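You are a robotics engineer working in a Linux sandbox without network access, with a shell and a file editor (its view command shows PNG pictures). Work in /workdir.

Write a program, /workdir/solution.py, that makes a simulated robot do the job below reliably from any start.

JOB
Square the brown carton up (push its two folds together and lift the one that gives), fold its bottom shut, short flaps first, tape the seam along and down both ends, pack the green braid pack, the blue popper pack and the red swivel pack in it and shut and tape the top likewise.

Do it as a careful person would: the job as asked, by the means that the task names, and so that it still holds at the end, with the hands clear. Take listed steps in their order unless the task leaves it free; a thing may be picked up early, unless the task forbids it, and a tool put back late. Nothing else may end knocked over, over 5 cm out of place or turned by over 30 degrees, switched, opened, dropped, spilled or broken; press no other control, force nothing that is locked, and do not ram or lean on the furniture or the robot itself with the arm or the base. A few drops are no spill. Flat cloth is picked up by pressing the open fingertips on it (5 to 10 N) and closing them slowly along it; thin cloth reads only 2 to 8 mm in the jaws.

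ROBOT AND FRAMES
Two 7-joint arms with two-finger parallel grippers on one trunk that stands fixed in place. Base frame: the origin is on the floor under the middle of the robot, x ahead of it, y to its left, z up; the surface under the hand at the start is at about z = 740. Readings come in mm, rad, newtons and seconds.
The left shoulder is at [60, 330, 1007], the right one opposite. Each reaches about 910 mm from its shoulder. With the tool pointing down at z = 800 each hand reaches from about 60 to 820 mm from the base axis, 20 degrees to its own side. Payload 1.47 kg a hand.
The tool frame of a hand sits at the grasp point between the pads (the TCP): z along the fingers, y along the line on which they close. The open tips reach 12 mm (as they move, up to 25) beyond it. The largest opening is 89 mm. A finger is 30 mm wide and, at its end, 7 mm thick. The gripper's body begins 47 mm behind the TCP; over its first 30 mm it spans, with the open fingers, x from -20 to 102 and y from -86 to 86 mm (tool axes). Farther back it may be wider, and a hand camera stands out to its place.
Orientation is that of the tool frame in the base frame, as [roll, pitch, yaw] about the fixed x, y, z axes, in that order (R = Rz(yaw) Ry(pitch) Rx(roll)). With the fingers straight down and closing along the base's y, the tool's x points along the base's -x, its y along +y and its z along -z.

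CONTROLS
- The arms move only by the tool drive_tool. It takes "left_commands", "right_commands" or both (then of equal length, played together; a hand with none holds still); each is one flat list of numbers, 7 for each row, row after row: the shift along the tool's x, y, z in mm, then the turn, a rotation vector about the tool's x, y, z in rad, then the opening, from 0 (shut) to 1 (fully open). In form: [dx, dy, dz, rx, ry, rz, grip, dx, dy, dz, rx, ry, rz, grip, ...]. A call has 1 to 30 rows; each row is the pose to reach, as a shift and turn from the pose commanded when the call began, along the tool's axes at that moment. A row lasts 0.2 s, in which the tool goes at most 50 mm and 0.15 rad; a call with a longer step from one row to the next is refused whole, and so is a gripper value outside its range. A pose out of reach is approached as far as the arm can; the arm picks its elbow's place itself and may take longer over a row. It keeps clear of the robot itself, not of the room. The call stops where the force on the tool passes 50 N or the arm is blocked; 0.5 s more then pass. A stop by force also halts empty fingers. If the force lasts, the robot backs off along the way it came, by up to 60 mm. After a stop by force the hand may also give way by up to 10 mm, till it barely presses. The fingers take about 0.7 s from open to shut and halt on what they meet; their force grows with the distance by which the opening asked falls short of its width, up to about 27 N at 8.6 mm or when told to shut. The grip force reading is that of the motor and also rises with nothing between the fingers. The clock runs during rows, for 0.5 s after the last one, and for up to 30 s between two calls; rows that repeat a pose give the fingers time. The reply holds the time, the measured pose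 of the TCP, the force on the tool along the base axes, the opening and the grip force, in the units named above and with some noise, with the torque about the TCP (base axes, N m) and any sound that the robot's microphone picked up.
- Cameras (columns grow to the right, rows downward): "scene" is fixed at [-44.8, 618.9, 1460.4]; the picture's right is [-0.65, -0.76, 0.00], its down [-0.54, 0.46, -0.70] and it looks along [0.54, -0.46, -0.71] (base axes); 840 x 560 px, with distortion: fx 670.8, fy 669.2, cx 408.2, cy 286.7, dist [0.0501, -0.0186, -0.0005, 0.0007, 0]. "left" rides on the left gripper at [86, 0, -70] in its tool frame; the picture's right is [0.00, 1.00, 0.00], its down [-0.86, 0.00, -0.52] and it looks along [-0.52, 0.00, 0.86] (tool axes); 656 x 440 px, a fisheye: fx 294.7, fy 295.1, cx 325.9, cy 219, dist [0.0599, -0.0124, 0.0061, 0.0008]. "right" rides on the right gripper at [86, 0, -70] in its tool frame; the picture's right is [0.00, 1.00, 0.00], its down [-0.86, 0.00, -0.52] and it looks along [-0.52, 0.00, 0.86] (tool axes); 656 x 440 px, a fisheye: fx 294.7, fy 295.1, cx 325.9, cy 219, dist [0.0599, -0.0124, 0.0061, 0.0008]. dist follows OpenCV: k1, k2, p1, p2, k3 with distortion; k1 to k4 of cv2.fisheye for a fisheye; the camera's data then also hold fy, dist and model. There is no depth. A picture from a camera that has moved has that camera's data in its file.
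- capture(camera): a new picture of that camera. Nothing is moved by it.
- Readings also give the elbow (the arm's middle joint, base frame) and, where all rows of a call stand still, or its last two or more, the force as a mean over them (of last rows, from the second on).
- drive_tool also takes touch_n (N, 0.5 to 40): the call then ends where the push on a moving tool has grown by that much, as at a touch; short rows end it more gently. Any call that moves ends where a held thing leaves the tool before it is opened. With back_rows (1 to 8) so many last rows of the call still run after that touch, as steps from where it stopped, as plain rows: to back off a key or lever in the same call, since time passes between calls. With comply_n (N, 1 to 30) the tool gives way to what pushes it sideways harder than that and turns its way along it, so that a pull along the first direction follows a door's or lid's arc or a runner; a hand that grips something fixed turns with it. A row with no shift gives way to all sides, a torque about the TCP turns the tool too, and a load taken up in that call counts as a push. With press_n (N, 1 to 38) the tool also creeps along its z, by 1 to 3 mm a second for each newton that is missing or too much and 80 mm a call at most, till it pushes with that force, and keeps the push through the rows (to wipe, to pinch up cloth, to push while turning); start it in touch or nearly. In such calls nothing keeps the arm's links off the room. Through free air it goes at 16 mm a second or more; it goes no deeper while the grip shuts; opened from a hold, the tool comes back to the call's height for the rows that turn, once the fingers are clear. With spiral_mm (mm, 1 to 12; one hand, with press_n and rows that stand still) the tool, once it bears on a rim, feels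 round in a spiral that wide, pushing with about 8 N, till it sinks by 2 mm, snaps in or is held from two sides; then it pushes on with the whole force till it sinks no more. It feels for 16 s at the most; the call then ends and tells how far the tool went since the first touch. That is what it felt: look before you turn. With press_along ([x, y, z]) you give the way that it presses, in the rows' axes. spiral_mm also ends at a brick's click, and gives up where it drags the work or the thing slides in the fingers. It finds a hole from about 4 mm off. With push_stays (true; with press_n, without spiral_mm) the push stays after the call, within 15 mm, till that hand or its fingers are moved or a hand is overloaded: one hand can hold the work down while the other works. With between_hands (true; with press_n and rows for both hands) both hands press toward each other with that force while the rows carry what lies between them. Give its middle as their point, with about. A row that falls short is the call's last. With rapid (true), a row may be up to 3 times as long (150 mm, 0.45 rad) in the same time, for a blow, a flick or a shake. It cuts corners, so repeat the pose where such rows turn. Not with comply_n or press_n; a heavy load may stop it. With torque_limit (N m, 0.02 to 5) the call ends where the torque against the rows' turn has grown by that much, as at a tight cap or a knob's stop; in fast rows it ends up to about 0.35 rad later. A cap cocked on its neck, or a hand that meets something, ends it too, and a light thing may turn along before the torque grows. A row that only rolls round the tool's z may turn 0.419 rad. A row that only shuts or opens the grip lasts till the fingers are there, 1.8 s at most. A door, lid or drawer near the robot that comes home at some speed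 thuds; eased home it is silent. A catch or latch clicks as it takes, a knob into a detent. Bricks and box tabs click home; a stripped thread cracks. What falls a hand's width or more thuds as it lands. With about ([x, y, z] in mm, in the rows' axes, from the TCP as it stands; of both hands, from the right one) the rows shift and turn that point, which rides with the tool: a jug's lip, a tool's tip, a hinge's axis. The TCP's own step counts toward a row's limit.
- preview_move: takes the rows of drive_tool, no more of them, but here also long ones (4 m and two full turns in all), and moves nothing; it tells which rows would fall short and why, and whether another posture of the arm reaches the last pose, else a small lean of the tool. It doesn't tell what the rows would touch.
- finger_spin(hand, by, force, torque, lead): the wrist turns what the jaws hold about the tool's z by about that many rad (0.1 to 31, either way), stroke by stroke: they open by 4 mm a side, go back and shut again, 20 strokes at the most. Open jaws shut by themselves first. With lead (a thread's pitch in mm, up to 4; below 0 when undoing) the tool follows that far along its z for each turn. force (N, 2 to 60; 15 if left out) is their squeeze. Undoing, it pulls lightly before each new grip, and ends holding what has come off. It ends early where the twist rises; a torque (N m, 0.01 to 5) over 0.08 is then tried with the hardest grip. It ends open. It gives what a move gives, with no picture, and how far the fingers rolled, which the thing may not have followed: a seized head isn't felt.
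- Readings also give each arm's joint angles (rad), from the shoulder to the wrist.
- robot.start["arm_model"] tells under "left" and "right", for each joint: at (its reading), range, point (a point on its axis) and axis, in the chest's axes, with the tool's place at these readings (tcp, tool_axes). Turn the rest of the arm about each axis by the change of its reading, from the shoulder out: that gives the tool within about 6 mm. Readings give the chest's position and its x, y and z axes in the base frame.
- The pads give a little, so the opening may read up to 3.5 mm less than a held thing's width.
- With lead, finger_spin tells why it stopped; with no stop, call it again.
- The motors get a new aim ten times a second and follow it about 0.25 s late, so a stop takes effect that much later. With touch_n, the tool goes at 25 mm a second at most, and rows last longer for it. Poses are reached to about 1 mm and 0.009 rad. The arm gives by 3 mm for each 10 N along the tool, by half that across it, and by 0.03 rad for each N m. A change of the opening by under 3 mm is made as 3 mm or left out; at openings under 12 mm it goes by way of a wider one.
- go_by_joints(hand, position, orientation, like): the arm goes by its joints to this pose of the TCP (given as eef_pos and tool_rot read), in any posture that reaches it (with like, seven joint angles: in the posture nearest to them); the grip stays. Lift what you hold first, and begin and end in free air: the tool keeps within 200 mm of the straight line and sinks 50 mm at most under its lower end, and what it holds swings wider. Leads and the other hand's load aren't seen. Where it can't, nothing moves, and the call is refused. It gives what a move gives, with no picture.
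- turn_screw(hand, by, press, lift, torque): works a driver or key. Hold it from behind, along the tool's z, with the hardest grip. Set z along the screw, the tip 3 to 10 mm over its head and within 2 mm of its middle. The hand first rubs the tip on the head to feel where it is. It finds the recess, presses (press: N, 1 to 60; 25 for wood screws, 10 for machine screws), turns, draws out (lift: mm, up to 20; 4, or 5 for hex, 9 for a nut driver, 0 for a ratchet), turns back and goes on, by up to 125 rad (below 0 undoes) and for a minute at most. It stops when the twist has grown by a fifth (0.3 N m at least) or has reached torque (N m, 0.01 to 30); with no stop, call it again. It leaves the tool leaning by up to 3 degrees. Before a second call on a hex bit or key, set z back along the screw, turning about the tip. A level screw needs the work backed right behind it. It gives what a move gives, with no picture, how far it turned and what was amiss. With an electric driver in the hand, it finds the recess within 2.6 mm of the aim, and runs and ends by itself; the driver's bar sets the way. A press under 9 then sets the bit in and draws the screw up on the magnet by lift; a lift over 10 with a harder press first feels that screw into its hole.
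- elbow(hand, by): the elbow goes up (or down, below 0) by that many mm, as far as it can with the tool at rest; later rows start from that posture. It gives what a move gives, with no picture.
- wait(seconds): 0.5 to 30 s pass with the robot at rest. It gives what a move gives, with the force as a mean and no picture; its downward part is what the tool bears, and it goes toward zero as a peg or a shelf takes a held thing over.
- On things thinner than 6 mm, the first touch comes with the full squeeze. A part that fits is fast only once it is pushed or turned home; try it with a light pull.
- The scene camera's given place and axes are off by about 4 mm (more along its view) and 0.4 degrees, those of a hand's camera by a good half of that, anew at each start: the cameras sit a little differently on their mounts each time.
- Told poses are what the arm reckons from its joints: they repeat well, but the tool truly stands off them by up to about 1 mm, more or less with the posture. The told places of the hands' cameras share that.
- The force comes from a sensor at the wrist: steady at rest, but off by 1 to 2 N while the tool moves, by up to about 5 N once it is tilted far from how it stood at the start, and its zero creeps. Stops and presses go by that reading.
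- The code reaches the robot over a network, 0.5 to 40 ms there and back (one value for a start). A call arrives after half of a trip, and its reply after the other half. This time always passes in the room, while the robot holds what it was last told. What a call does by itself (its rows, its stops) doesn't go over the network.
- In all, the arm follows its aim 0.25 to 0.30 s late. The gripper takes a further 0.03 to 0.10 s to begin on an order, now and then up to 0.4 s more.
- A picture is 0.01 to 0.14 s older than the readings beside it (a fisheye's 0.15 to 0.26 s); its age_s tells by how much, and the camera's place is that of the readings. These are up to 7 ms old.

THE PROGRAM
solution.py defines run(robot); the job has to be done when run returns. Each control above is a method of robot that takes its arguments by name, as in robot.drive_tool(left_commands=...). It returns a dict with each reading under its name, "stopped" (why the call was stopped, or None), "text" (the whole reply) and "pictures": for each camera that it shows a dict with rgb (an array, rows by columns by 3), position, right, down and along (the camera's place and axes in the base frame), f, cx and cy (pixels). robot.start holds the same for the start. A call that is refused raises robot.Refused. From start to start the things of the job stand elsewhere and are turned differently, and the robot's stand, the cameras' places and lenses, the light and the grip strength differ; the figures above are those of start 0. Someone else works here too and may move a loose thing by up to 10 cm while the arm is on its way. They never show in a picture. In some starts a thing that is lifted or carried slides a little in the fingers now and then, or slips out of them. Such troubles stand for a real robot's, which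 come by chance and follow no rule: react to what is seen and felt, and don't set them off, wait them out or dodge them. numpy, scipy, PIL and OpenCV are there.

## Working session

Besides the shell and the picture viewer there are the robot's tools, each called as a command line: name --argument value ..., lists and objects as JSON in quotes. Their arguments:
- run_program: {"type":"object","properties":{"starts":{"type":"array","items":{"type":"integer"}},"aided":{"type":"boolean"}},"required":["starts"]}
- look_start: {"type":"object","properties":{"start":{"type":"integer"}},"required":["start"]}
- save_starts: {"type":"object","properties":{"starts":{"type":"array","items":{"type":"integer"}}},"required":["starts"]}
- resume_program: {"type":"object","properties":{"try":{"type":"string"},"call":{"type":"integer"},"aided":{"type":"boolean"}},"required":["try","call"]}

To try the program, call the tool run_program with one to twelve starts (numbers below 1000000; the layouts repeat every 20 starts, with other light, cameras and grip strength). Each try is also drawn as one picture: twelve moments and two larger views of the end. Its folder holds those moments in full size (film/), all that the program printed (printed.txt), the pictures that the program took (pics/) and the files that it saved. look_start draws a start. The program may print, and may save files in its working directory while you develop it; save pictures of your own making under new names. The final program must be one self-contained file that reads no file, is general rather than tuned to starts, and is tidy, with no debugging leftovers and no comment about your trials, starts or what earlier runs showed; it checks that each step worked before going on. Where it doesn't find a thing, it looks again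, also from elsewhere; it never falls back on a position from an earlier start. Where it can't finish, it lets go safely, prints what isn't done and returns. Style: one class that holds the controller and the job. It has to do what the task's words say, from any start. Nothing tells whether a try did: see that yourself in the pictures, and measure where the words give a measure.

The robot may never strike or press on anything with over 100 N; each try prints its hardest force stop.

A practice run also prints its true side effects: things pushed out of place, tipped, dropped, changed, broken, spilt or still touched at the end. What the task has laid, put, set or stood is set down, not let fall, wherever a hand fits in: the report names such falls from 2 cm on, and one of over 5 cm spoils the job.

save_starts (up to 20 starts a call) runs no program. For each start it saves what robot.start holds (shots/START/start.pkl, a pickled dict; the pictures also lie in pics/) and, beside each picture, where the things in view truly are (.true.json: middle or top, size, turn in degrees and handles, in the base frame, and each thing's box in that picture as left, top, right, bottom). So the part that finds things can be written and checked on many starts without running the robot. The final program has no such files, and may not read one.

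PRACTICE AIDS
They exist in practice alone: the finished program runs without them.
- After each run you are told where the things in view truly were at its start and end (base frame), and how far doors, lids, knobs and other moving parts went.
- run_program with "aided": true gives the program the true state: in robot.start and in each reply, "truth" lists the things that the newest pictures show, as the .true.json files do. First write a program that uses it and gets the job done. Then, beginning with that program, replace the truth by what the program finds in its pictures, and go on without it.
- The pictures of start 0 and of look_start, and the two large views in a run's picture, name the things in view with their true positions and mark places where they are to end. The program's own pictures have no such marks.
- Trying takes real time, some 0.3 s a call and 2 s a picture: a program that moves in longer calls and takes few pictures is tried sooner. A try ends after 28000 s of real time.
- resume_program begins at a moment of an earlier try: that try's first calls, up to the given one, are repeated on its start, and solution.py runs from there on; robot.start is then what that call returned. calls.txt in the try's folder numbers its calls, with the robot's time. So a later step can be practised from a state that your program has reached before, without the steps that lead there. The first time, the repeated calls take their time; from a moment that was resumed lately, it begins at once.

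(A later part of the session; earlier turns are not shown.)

View /workdir/tmp/m0.png

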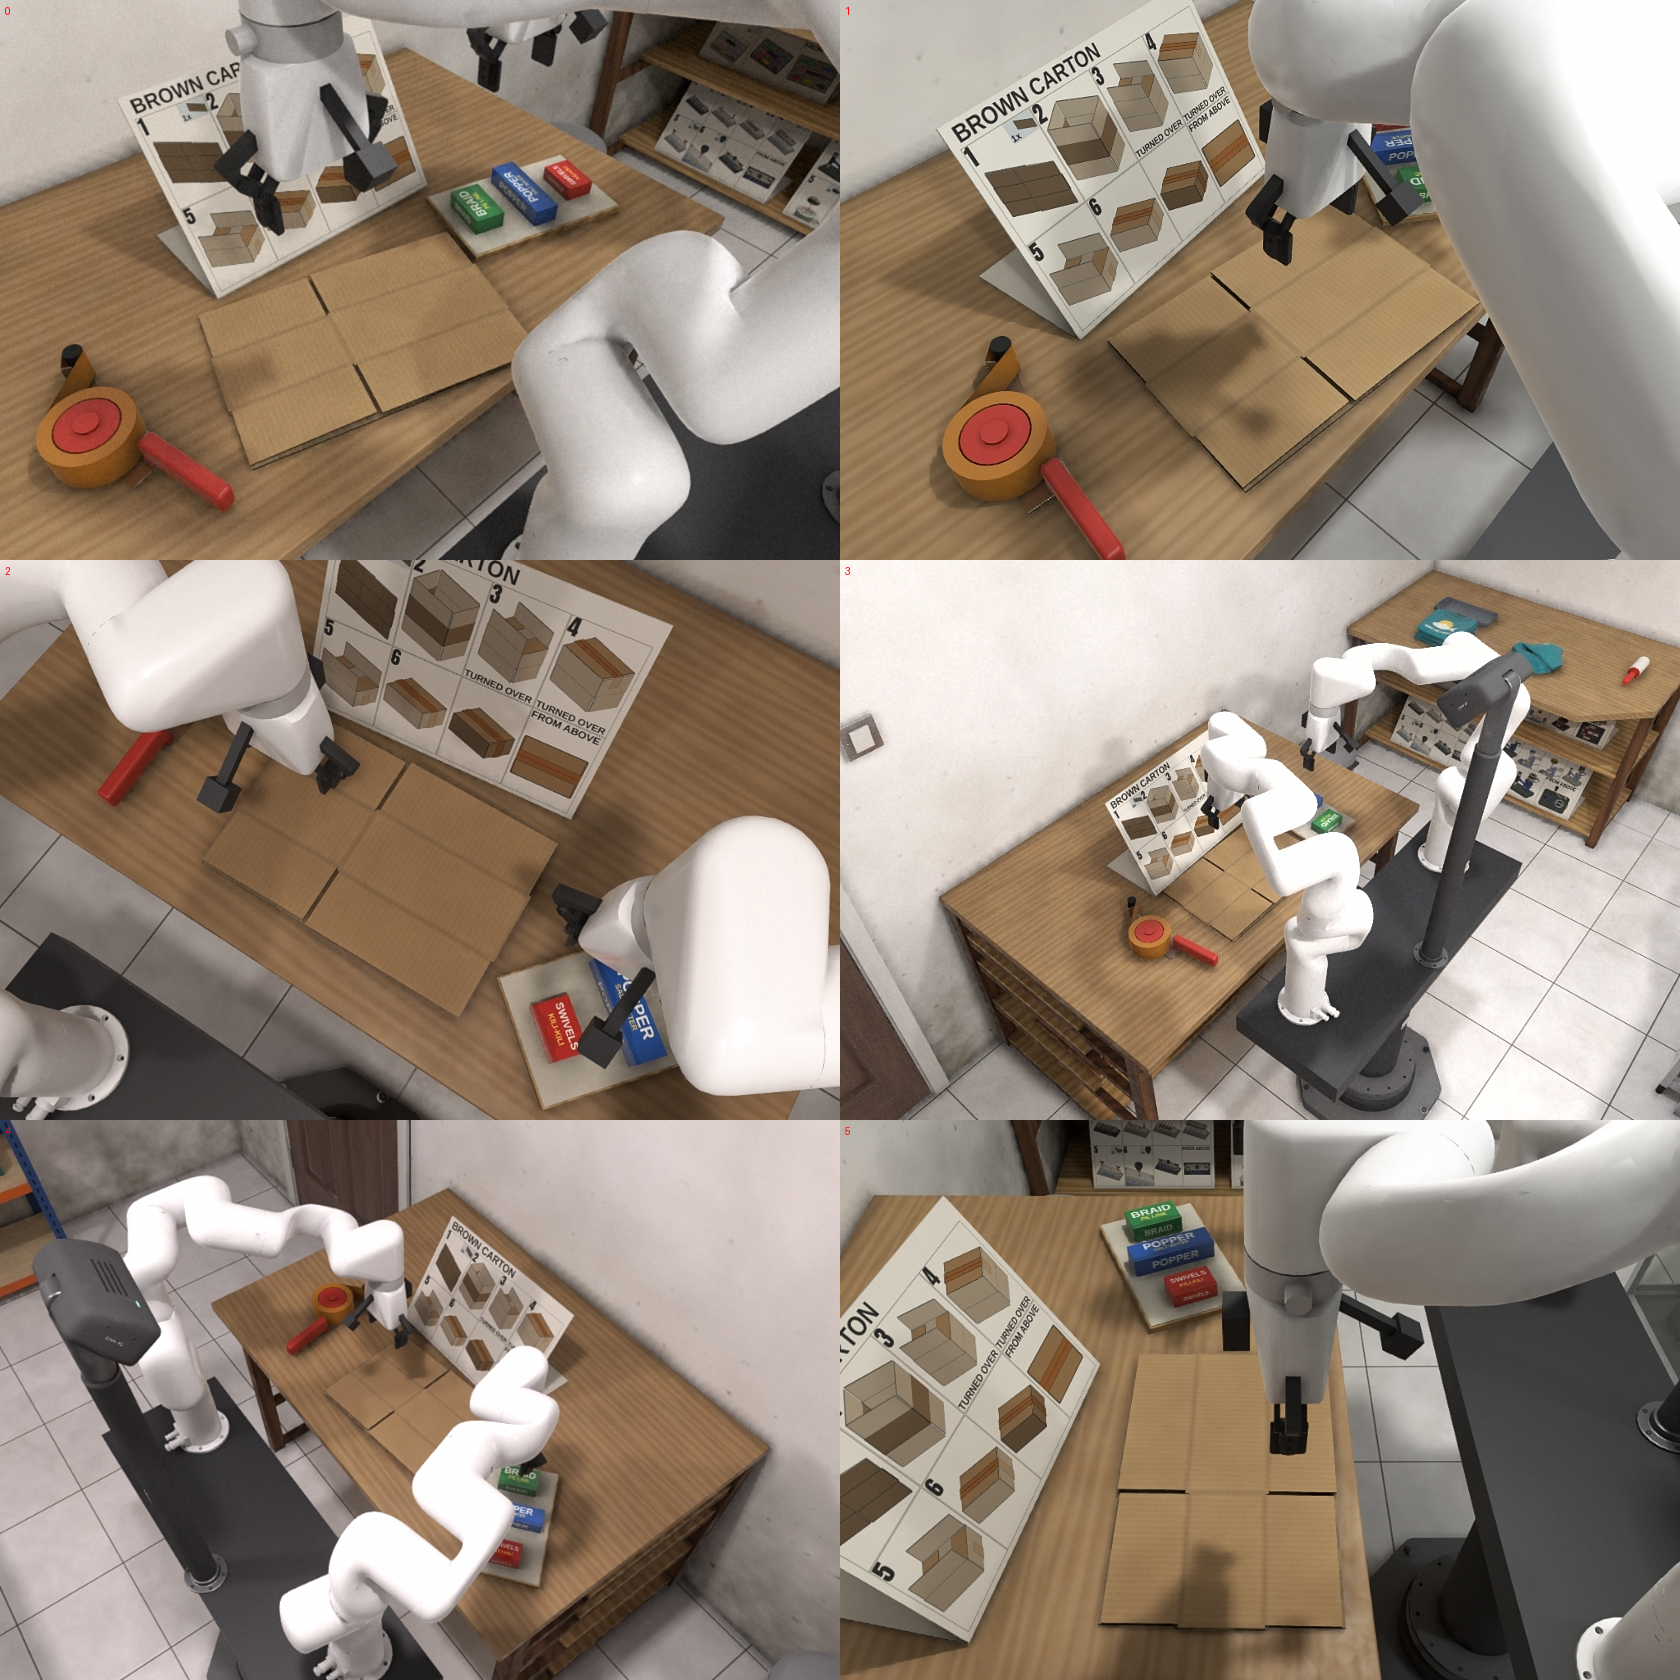

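View /workdir/tmp/m6.png

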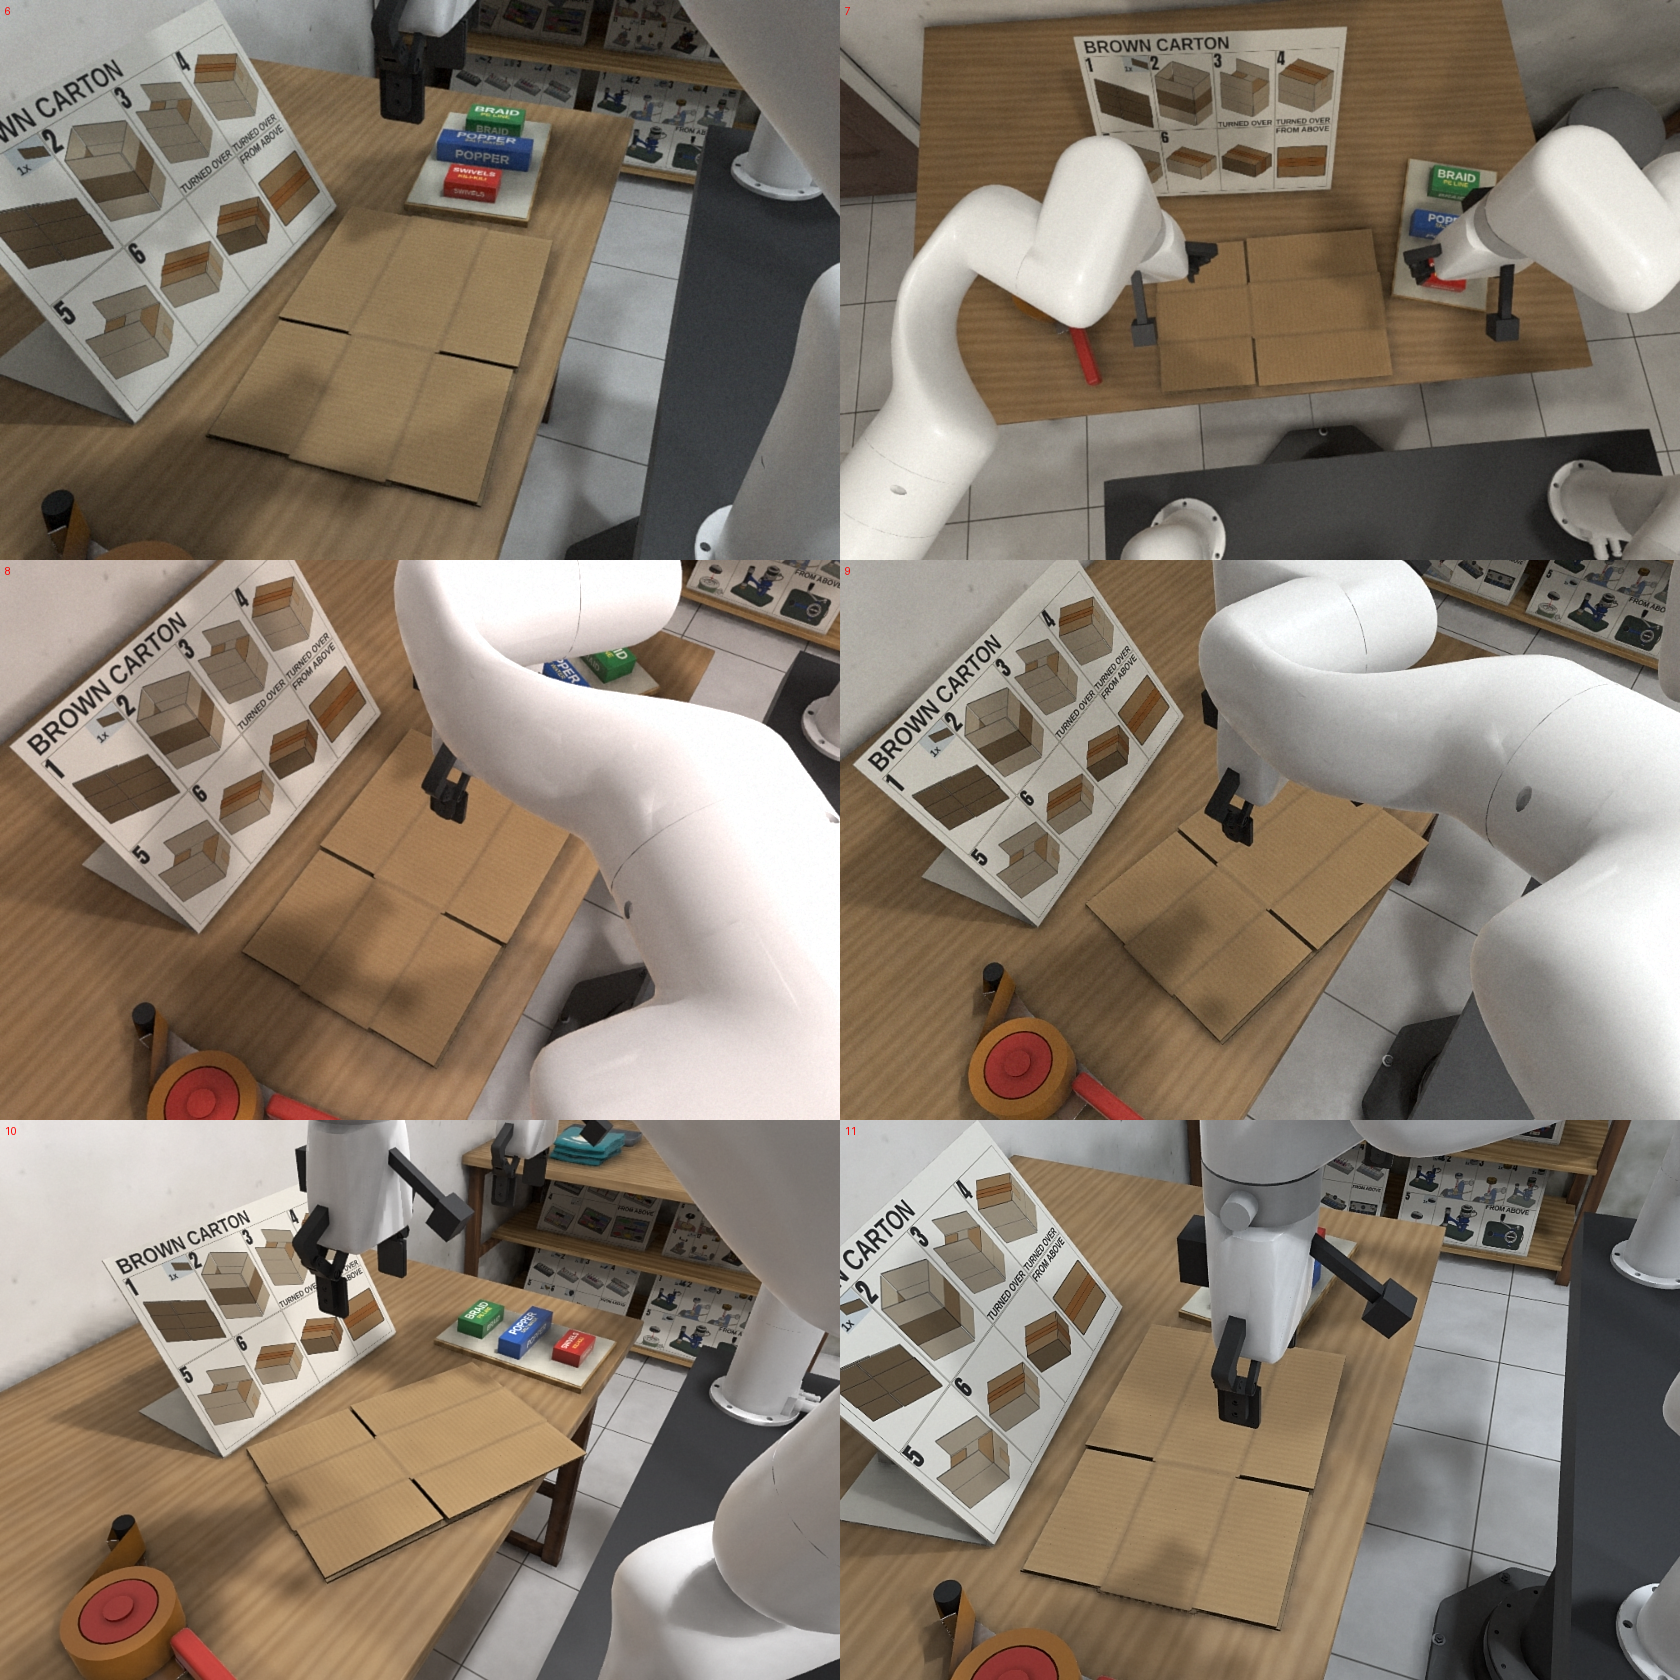

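View /workdir/tmp/m12.png

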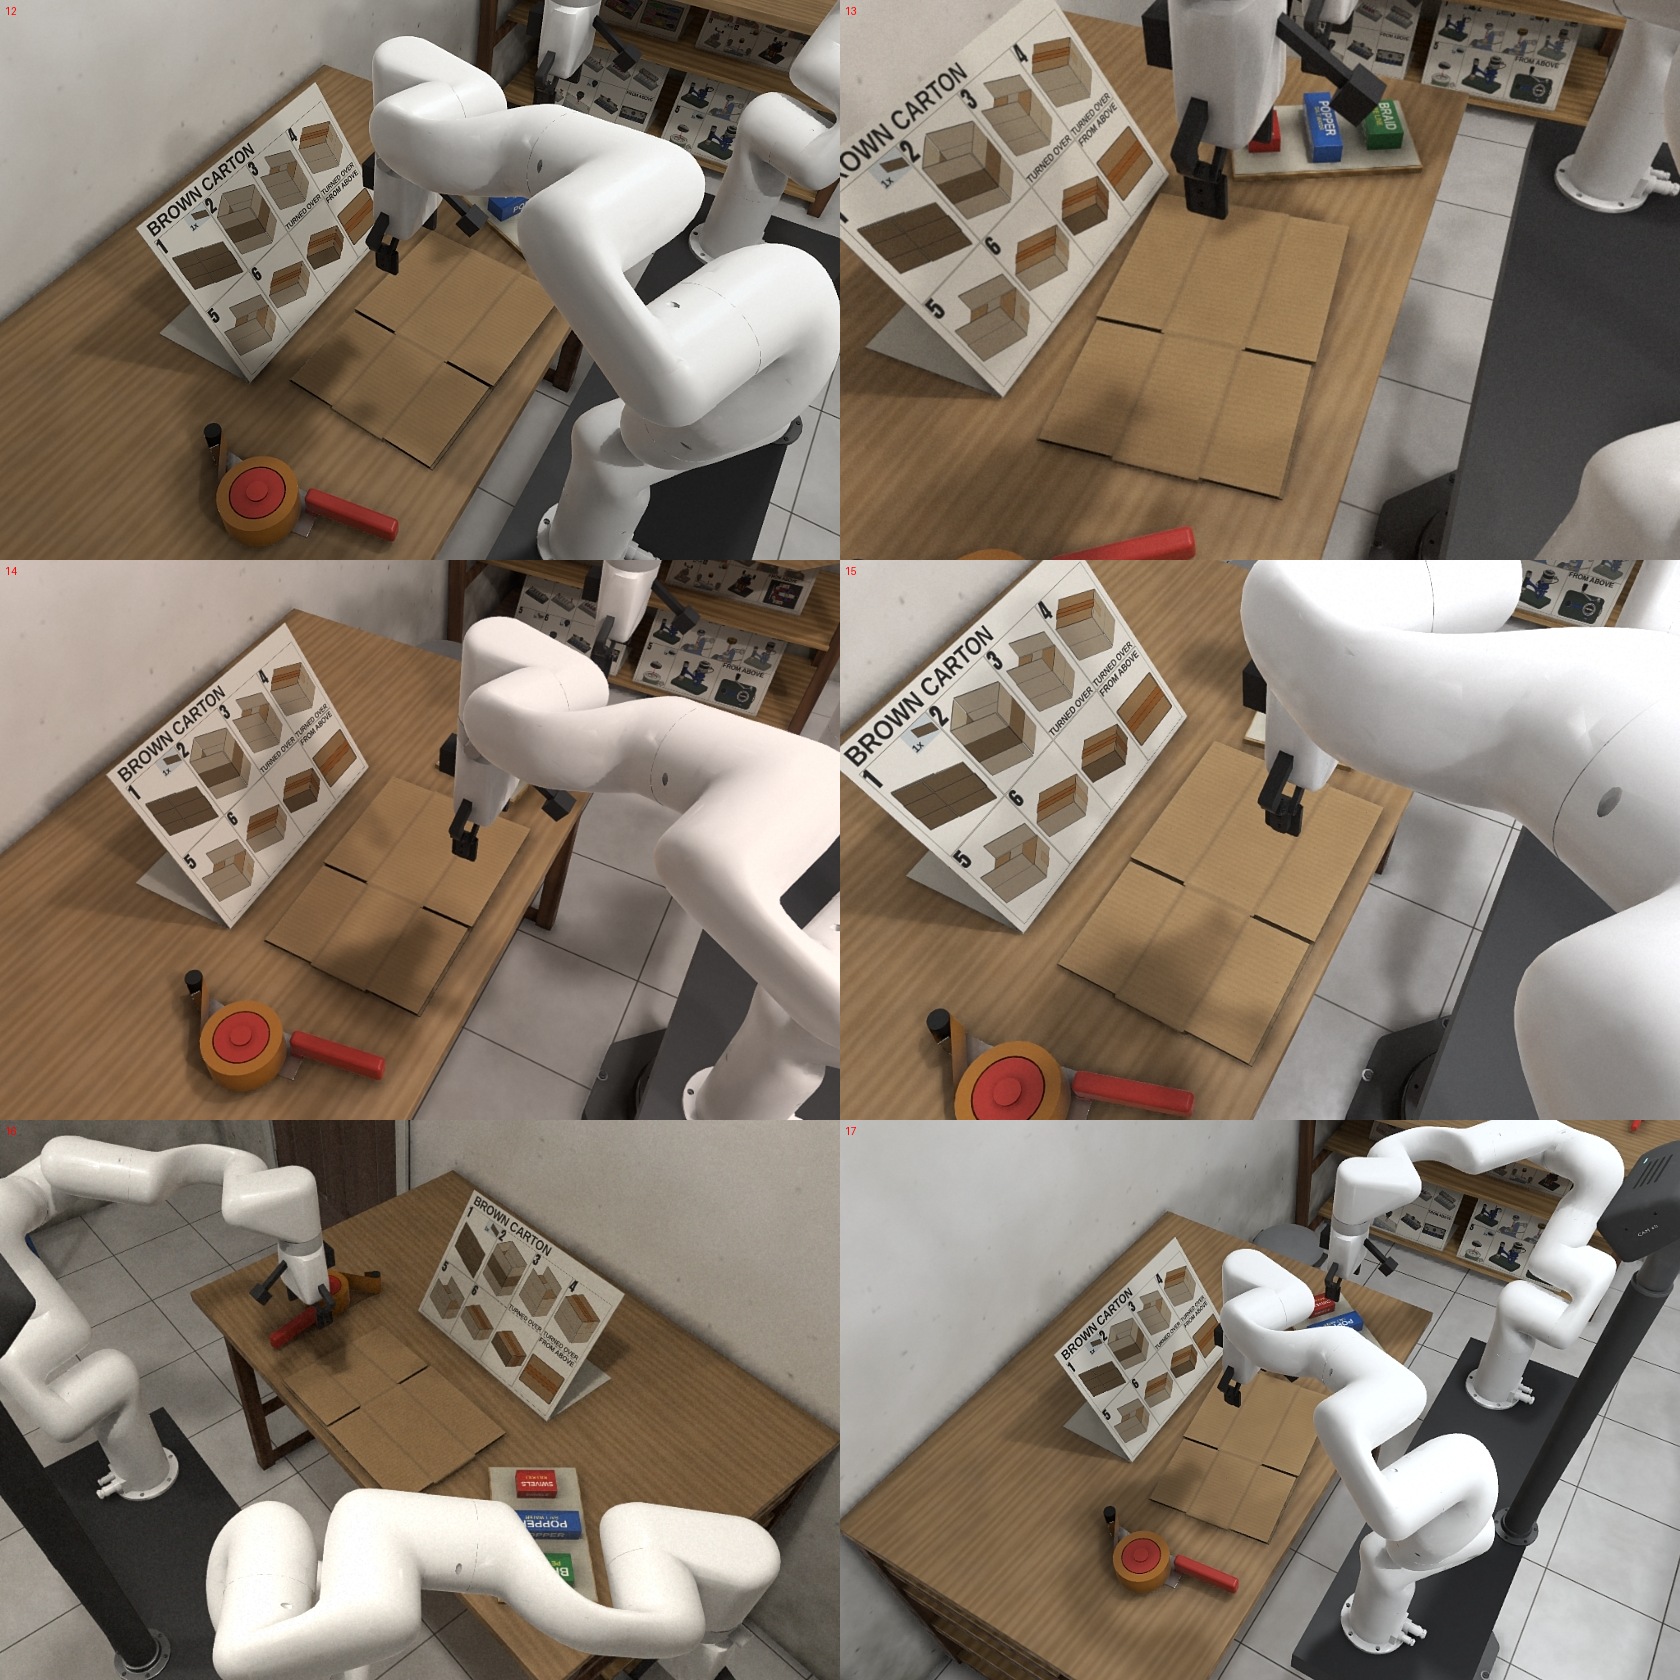

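```bash
cd /workdir; python3 -c "
import cv2, numpy as np
im=cv2.imread('shots/15/pics/000_scene.png')
src=np.float32([[-20,175],[243,-5],[345,155],[185,372]])
im=cv2.imread('shots/1/pics/000_scene.png')
src=np.float32([[97,128],[362,-8],[430,172],[240,338]])
dst=np.float32([[0,0],[1400,0],[1400,1000],[0,1000]])
a=cv2.warpPerspective(im,cv2.getPerspectiveTransform(src,dst),(1400,1000),flags=cv2.INTER_CUBIC)
cv2.imwrite('tmp/a.png',a)
ims=[]
for s,b in [(0,(20,330,260,520)),(14,(160,390,400,560)),(12,(180,390,420,560)),(1,(80,320,320,560))]:
    im=cv2.imread(f'shots/{s}/pics/000_scene.png')[b[1]:b[3],b[0]:b[2]]
    im=cv2.resize(im,None,fx=3.4,fy=3.4,interpolation=cv2.INTER_CUBIC)
    c=np.zeros((820,820,3),np.uint8); c[:im.shape[0],:im.shape[1]]=im; ims.append(c)
cv2.imwrite('tmp/b.png',np.vstack([np.hstack(ims[:2])[:650],np.hstack(ims[2:])]))
"
python3 - <<'E'
import json
for s in [3,7,11,14]:
  for c in ['scene','right','left']:
    for t in json.load(open(f'/workdir/shots/{s}/pics/000_{c}.true.json'))['things']:
        if 'tape' in t['name']: print(s,c,t)
for c in ['scene','right','left']:
    for t in json.load(open(f'/workdir/shots/15/pics/000_{c}.true.json'))['things']:
        if 'carton' in t['name']: print(c,t)
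E
```

```text
3 scene {'name': 'red tape gun', 'centre': [442.0, 426.0, 769.0], 'size': [307.0, 125.0, 58.0], 'yaw': 8.0, 'tilt': 0, 'foot_top_z': [740.0, 798.0], 'handles': [[351.0, 396.0, 769.0]], 'box': [287, 337, 378, 407]}
3 right {'name': 'red tape gun', 'centre': [442.0, 426.0, 769.0], 'size': [307.0, 125.0, 58.0], 'yaw': 8.0, 'tilt': 0, 'foot_top_z': [740.0, 798.0], 'handles': [[351.0, 396.0, 769.0]], 'box': [555, 86, 644, 264]}
3 left {'name': 'red tape gun', 'centre': [442.0, 426.0, 769.0], 'size': [307.0, 125.0, 58.0], 'yaw': 8.0, 'tilt': 0, 'foot_top_z': [740.0, 798.0], 'handles': [[351.0, 396.0, 769.0]], 'box': [426, 25, 535, 253]}
7 scene {'name': 'red tape gun', 'centre': [465.0, 526.0, 769.0], 'size': [307.0, 125.0, 58.0], 'yaw': 17.0, 'tilt': 0, 'foot_top_z': [740.0, 798.0], 'handles': [[380.0, 483.0, 769.0]], 'box': [171, 293, 263, 386]}
7 right {'name': 'red tape gun', 'centre': [465.0, 526.0, 769.0], 'size': [307.0, 125.0, 58.0], 'yaw': 17.0, 'tilt': 0, 'foot_top_z': [740.0, 798.0], 'handles': [[380.0, 483.0, 769.0]], 'box': [576, 102, 651, 269]}
7 left {'name': 'red tape gun', 'centre': [465.0, 526.0, 769.0], 'size': [307.0, 125.0, 58.0], 'yaw': 17.0, 'tilt': 0, 'foot_top_z': [740.0, 798.0], 'handles': [[380.0, 483.0, 769.0]], 'box': [425, 52, 518, 267]}
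11 scene {'name': 'red tape gun', 'centre': [579.0, 576.0, 769.0], 'size': [307.0, 125.0, 58.0], 'yaw': 0.0, 'tilt': 0, 'foot_top_z': [740.0, 798.0], 'handles': [[485.0, 558.0, 769.0]], 'box': [92, 459, 324, 578]}
11 right {'name': 'red tape gun', 'centre': [579.0, 576.0, 769.0], 'size': [307.0, 125.0, 58.0], 'yaw': 0.0, 'tilt': 0, 'foot_top_z': [740.0, 798.0], 'handles': [[485.0, 558.0, 769.0]], 'box': [601, 135, 681, 304]}
11 left {'name': 'red tape gun', 'centre': [579.0, 576.0, 769.0], 'size': [307.0, 125.0, 58.0], 'yaw': 0.0, 'tilt': 0, 'foot_top_z': [740.0, 798.0], 'handles': [[485.0, 558.0, 769.0]], 'box': [413, 98, 517, 320]}
14 scene {'name': 'red tape gun', 'centre': [625.0, 550.0, 769.0], 'size': [307.0, 125.0, 58.0], 'yaw': 10.0, 'tilt': 0, 'foot_top_z': [740.0, 798.0], 'handles': [[536.0, 517.0, 769.0]], 'box': [184, 409, 385, 531]}
14 right {'name': 'red tape gun', 'centre': [625.0, 550.0, 769.0], 'size': [307.0, 125.0, 58.0], 'yaw': 10.0, 'tilt': 0, 'foot_top_z': [740.0, 798.0], 'handles': [[536.0, 517.0, 769.0]], 'box': [592, 172, 666, 311]}
14 left {'name': 'red tape gun', 'centre': [625.0, 550.0, 769.0], 'size': [307.0, 125.0, 58.0], 'yaw': 10.0, 'tilt': 0, 'foot_top_z': [740.0, 798.0], 'handles': [[536.0, 517.0, 769.0]], 'box': [475, 145, 556, 322]}
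scene {'name': 'brown carton', 'centre': [486.0, 145.0, 742.0], 'size': [240.0, 101.0, 4.0], 'yaw': -90.0, 'tilt': 0, 'foot_top_z': [740.0, 743.0], 'box': [272, 355, 415, 476]}
scene {'name': 'brown carton inside', 'top': [442.0, 145.0, 828.0], 'size': [228.0, 158.0], 'yaw': -90.0}
scene {'name': 'brown carton front bottom flap', 'centre': [393.0, 146.0, 742.0], 'handles': [[358.0, 185.0, 742.0]], 'moves': 'turns', 'axis': [0.0, 1.0, 0.0], 'pivot': [436.0, 145.0, 742.0], 'now': 0.0, 'shut_open': [90.0, 0.0], 'box': [347, 345, 495, 507]}
scene {'name': 'brown carton left bottom flap', 'centre': [396.0, 181.0, 749.0], 'handles': [[362.0, 153.0, 750.0]], 'moves': 'turns', 'axis': [0.0, -1.0, 0.03], 'pivot': [440.0, 181.0, 749.0], 'now': 0.0, 'shut_open': [90.0, 0.0], 'box': [344, 356, 470, 504]}
scene {'name': 'brown carton back bottom flap', 'centre': [393.0, -24.0, 752.0], 'handles': [[358.0, -63.0, 752.0]], 'moves': 'turns', 'axis': [0.0, -1.0, 0.0], 'pivot': [436.0, -24.0, 752.0], 'now': 0.0, 'shut_open': [90.0, 0.0], 'box': [414, 226, 544, 382]}
scene {'name': 'brown carton left wall', 'centre': [486.0, 181.0, 749.0], 'moves': 'turns', 'axis': [-1.0, 0.0, 0.0], 'pivot': [486.0, 96.0, 750.0], 'now': 2.0, 'shut_open': [90.0, 0.0], 'box': [275, 326, 410, 473]}
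scene {'name': 'brown carton back wall', 'centre': [486.0, -24.0, 752.0], 'moves': 'turns', 'axis': [-1.0, 0.0, 0.0], 'pivot': [486.0, -144.0, 750.0], 'now': 178.0, 'shut_open': [90.0, 0.0], 'box': [343, 200, 489, 357]}
scene {'name': 'brown carton right wall', 'centre': [486.0, -60.0, 745.0], 'moves': 'turns', 'axis': [-1.0, 0.0, 0.0], 'pivot': [486.0, 25.0, 743.0], 'now': 2.0, 'shut_open': [90.0, 0.0]}
scene {'name': 'brown carton right bottom flap', 'centre': [396.0, -60.0, 745.0], 'handles': [[362.0, -32.0, 744.0]], 'moves': 'turns', 'axis': [0.0, 1.0, -0.03], 'pivot': [440.0, -60.0, 745.0], 'now': -0.0, 'shut_open': [90.0, 0.0]}
scene {'name': 'brown carton right top flap', 'centre': [576.0, -60.0, 745.0], 'handles': [[611.0, -60.0, 745.0]], 'moves': 'turns', 'axis': [0.0, -1.0, 0.03], 'pivot': [533.0, -60.0, 745.0], 'now': -0.0, 'shut_open': [90.0, 0.0]}
scene {'name': 'brown carton back top flap', 'centre': [580.0, -24.0, 752.0], 'handles': [[615.0, -24.0, 752.0]], 'moves': 'turns', 'axis': [0.0, 1.0, 0.0], 'pivot': [537.0, -24.0, 752.0], 'now': 0.0, 'shut_open': [90.0, 0.0], 'box': [290, 180, 424, 322]}
scene {'name': 'brown carton left top flap', 'centre': [576.0, 181.0, 749.0], 'handles': [[611.0, 181.0, 749.0]], 'moves': 'turns', 'axis': [0.0, 1.0, -0.03], 'pivot': [533.0, 181.0, 749.0], 'now': 0.0, 'shut_open': [90.0, 0.0], 'box': [218, 301, 345, 435]}
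right {'name': 'brown carton', 'centre': [486.0, 145.0, 742.0], 'size': [240.0, 101.0, 4.0], 'yaw': -90.0, 'tilt': 0, 'foot_top_z': [740.0, 743.0]}
right {'name': 'brown carton inside', 'top': [442.0, 145.0, 828.0], 'size': [228.0, 158.0], 'yaw': -90.0}
right {'name': 'brown carton front bottom flap', 'centre': [393.0, 146.0, 742.0], 'handles': [[358.0, 185.0, 742.0]], 'moves': 'turns', 'axis': [0.0, 1.0, 0.0], 'pivot': [436.0, 145.0, 742.0], 'now': 0.0, 'shut_open': [90.0, 0.0], 'box': [606, 28, 676, 119]}
right {'name': 'brown carton left bottom flap', 'centre': [396.0, 181.0, 749.0], 'handles': [[362.0, 153.0, 750.0]], 'moves': 'turns', 'axis': [0.0, -1.0, 0.03], 'pivot': [440.0, 181.0, 749.0], 'now': 0.0, 'shut_open': [90.0, 0.0], 'box': [607, 29, 676, 123]}
right {'name': 'brown carton back bottom flap', 'centre': [393.0, -24.0, 752.0], 'handles': [[358.0, -63.0, 752.0]], 'moves': 'turns', 'axis': [0.0, -1.0, 0.0], 'pivot': [436.0, -24.0, 752.0], 'now': 0.0, 'shut_open': [90.0, 0.0], 'box': [468, -18, 655, 112]}
right {'name': 'brown carton left wall', 'centre': [486.0, 181.0, 749.0], 'moves': 'turns', 'axis': [-1.0, 0.0, 0.0], 'pivot': [486.0, 96.0, 750.0], 'now': 2.0, 'shut_open': [90.0, 0.0], 'box': [597, 96, 683, 180]}
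right {'name': 'brown carton back wall', 'centre': [486.0, -24.0, 752.0], 'moves': 'turns', 'axis': [-1.0, 0.0, 0.0], 'pivot': [486.0, -144.0, 750.0], 'now': 178.0, 'shut_open': [90.0, 0.0], 'box': [459, 63, 635, 175]}
right {'name': 'brown carton right wall', 'centre': [486.0, -60.0, 745.0], 'moves': 'turns', 'axis': [-1.0, 0.0, 0.0], 'pivot': [486.0, 25.0, 743.0], 'now': 2.0, 'shut_open': [90.0, 0.0], 'box': [458, 67, 490, 154]}
right {'name': 'brown carton right bottom flap', 'centre': [396.0, -60.0, 745.0], 'handles': [[362.0, -32.0, 744.0]], 'moves': 'turns', 'axis': [0.0, 1.0, -0.03], 'pivot': [440.0, -60.0, 745.0], 'now': -0.0, 'shut_open': [90.0, 0.0], 'box': [467, -13, 509, 71]}
right {'name': 'brown carton right top flap', 'centre': [576.0, -60.0, 745.0], 'handles': [[611.0, -60.0, 745.0]], 'moves': 'turns', 'axis': [0.0, -1.0, 0.03], 'pivot': [533.0, -60.0, 745.0], 'now': -0.0, 'shut_open': [90.0, 0.0], 'box': [454, 156, 472, 215]}
right {'name': 'brown carton back top flap', 'centre': [580.0, -24.0, 752.0], 'handles': [[615.0, -24.0, 752.0]], 'moves': 'turns', 'axis': [0.0, 1.0, 0.0], 'pivot': [537.0, -24.0, 752.0], 'now': 0.0, 'shut_open': [90.0, 0.0], 'box': [455, 156, 606, 221]}
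right {'name': 'brown carton left top flap', 'centre': [576.0, 181.0, 749.0], 'handles': [[611.0, 181.0, 749.0]], 'moves': 'turns', 'axis': [0.0, 1.0, -0.03], 'pivot': [533.0, 181.0, 749.0], 'now': 0.0, 'shut_open': [90.0, 0.0], 'box': [585, 163, 660, 218]}
left {'name': 'brown carton', 'centre': [486.0, 145.0, 742.0], 'size': [240.0, 101.0, 4.0], 'yaw': -90.0, 'tilt': 0, 'foot_top_z': [740.0, 743.0]}
left {'name': 'brown carton inside', 'top': [442.0, 145.0, 828.0], 'size': [228.0, 158.0], 'yaw': -90.0}
left {'name': 'brown carton front bottom flap', 'centre': [393.0, 146.0, 742.0], 'handles': [[358.0, 185.0, 742.0]], 'moves': 'turns', 'axis': [0.0, 1.0, 0.0], 'pivot': [436.0, 145.0, 742.0], 'now': 0.0, 'shut_open': [90.0, 0.0], 'box': [273, 98, 455, 163]}
left {'name': 'brown carton left bottom flap', 'centre': [396.0, 181.0, 749.0], 'handles': [[362.0, 153.0, 750.0]], 'moves': 'turns', 'axis': [0.0, -1.0, 0.03], 'pivot': [440.0, 181.0, 749.0], 'now': 0.0, 'shut_open': [90.0, 0.0], 'box': [328, 101, 456, 168]}
left {'name': 'brown carton back bottom flap', 'centre': [393.0, -24.0, 752.0], 'handles': [[358.0, -63.0, 752.0]], 'moves': 'turns', 'axis': [0.0, -1.0, 0.0], 'pivot': [436.0, -24.0, 752.0], 'now': 0.0, 'shut_open': [90.0, 0.0], 'box': [149, 98, 325, 169]}
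left {'name': 'brown carton left wall', 'centre': [486.0, 181.0, 749.0], 'moves': 'turns', 'axis': [-1.0, 0.0, 0.0], 'pivot': [486.0, 96.0, 750.0], 'now': 2.0, 'shut_open': [90.0, 0.0], 'box': [327, 162, 446, 223]}
left {'name': 'brown carton back wall', 'centre': [486.0, -24.0, 752.0], 'moves': 'turns', 'axis': [-1.0, 0.0, 0.0], 'pivot': [486.0, -144.0, 750.0], 'now': 178.0, 'shut_open': [90.0, 0.0], 'box': [162, 160, 329, 226]}
left {'name': 'brown carton right wall', 'centre': [486.0, -60.0, 745.0], 'moves': 'turns', 'axis': [-1.0, 0.0, 0.0], 'pivot': [486.0, 25.0, 743.0], 'now': 2.0, 'shut_open': [90.0, 0.0]}
left {'name': 'brown carton right bottom flap', 'centre': [396.0, -60.0, 745.0], 'handles': [[362.0, -32.0, 744.0]], 'moves': 'turns', 'axis': [0.0, 1.0, -0.03], 'pivot': [440.0, -60.0, 745.0], 'now': -0.0, 'shut_open': [90.0, 0.0]}
left {'name': 'brown carton right top flap', 'centre': [576.0, -60.0, 745.0], 'handles': [[611.0, -60.0, 745.0]], 'moves': 'turns', 'axis': [0.0, -1.0, 0.03], 'pivot': [533.0, -60.0, 745.0], 'now': -0.0, 'shut_open': [90.0, 0.0]}
left {'name': 'brown carton back top flap', 'centre': [580.0, -24.0, 752.0], 'handles': [[615.0, -24.0, 752.0]], 'moves': 'turns', 'axis': [0.0, 1.0, 0.0], 'pivot': [537.0, -24.0, 752.0], 'now': 0.0, 'shut_open': [90.0, 0.0], 'box': [182, 225, 325, 269]}
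left {'name': 'brown carton left top flap', 'centre': [576.0, 181.0, 749.0], 'handles': [[611.0, 181.0, 749.0]], 'moves': 'turns', 'axis': [0.0, 1.0, -0.03], 'pivot': [533.0, 181.0, 749.0], 'now': 0.0, 'shut_open': [90.0, 0.0], 'box': [329, 222, 431, 266]}
```

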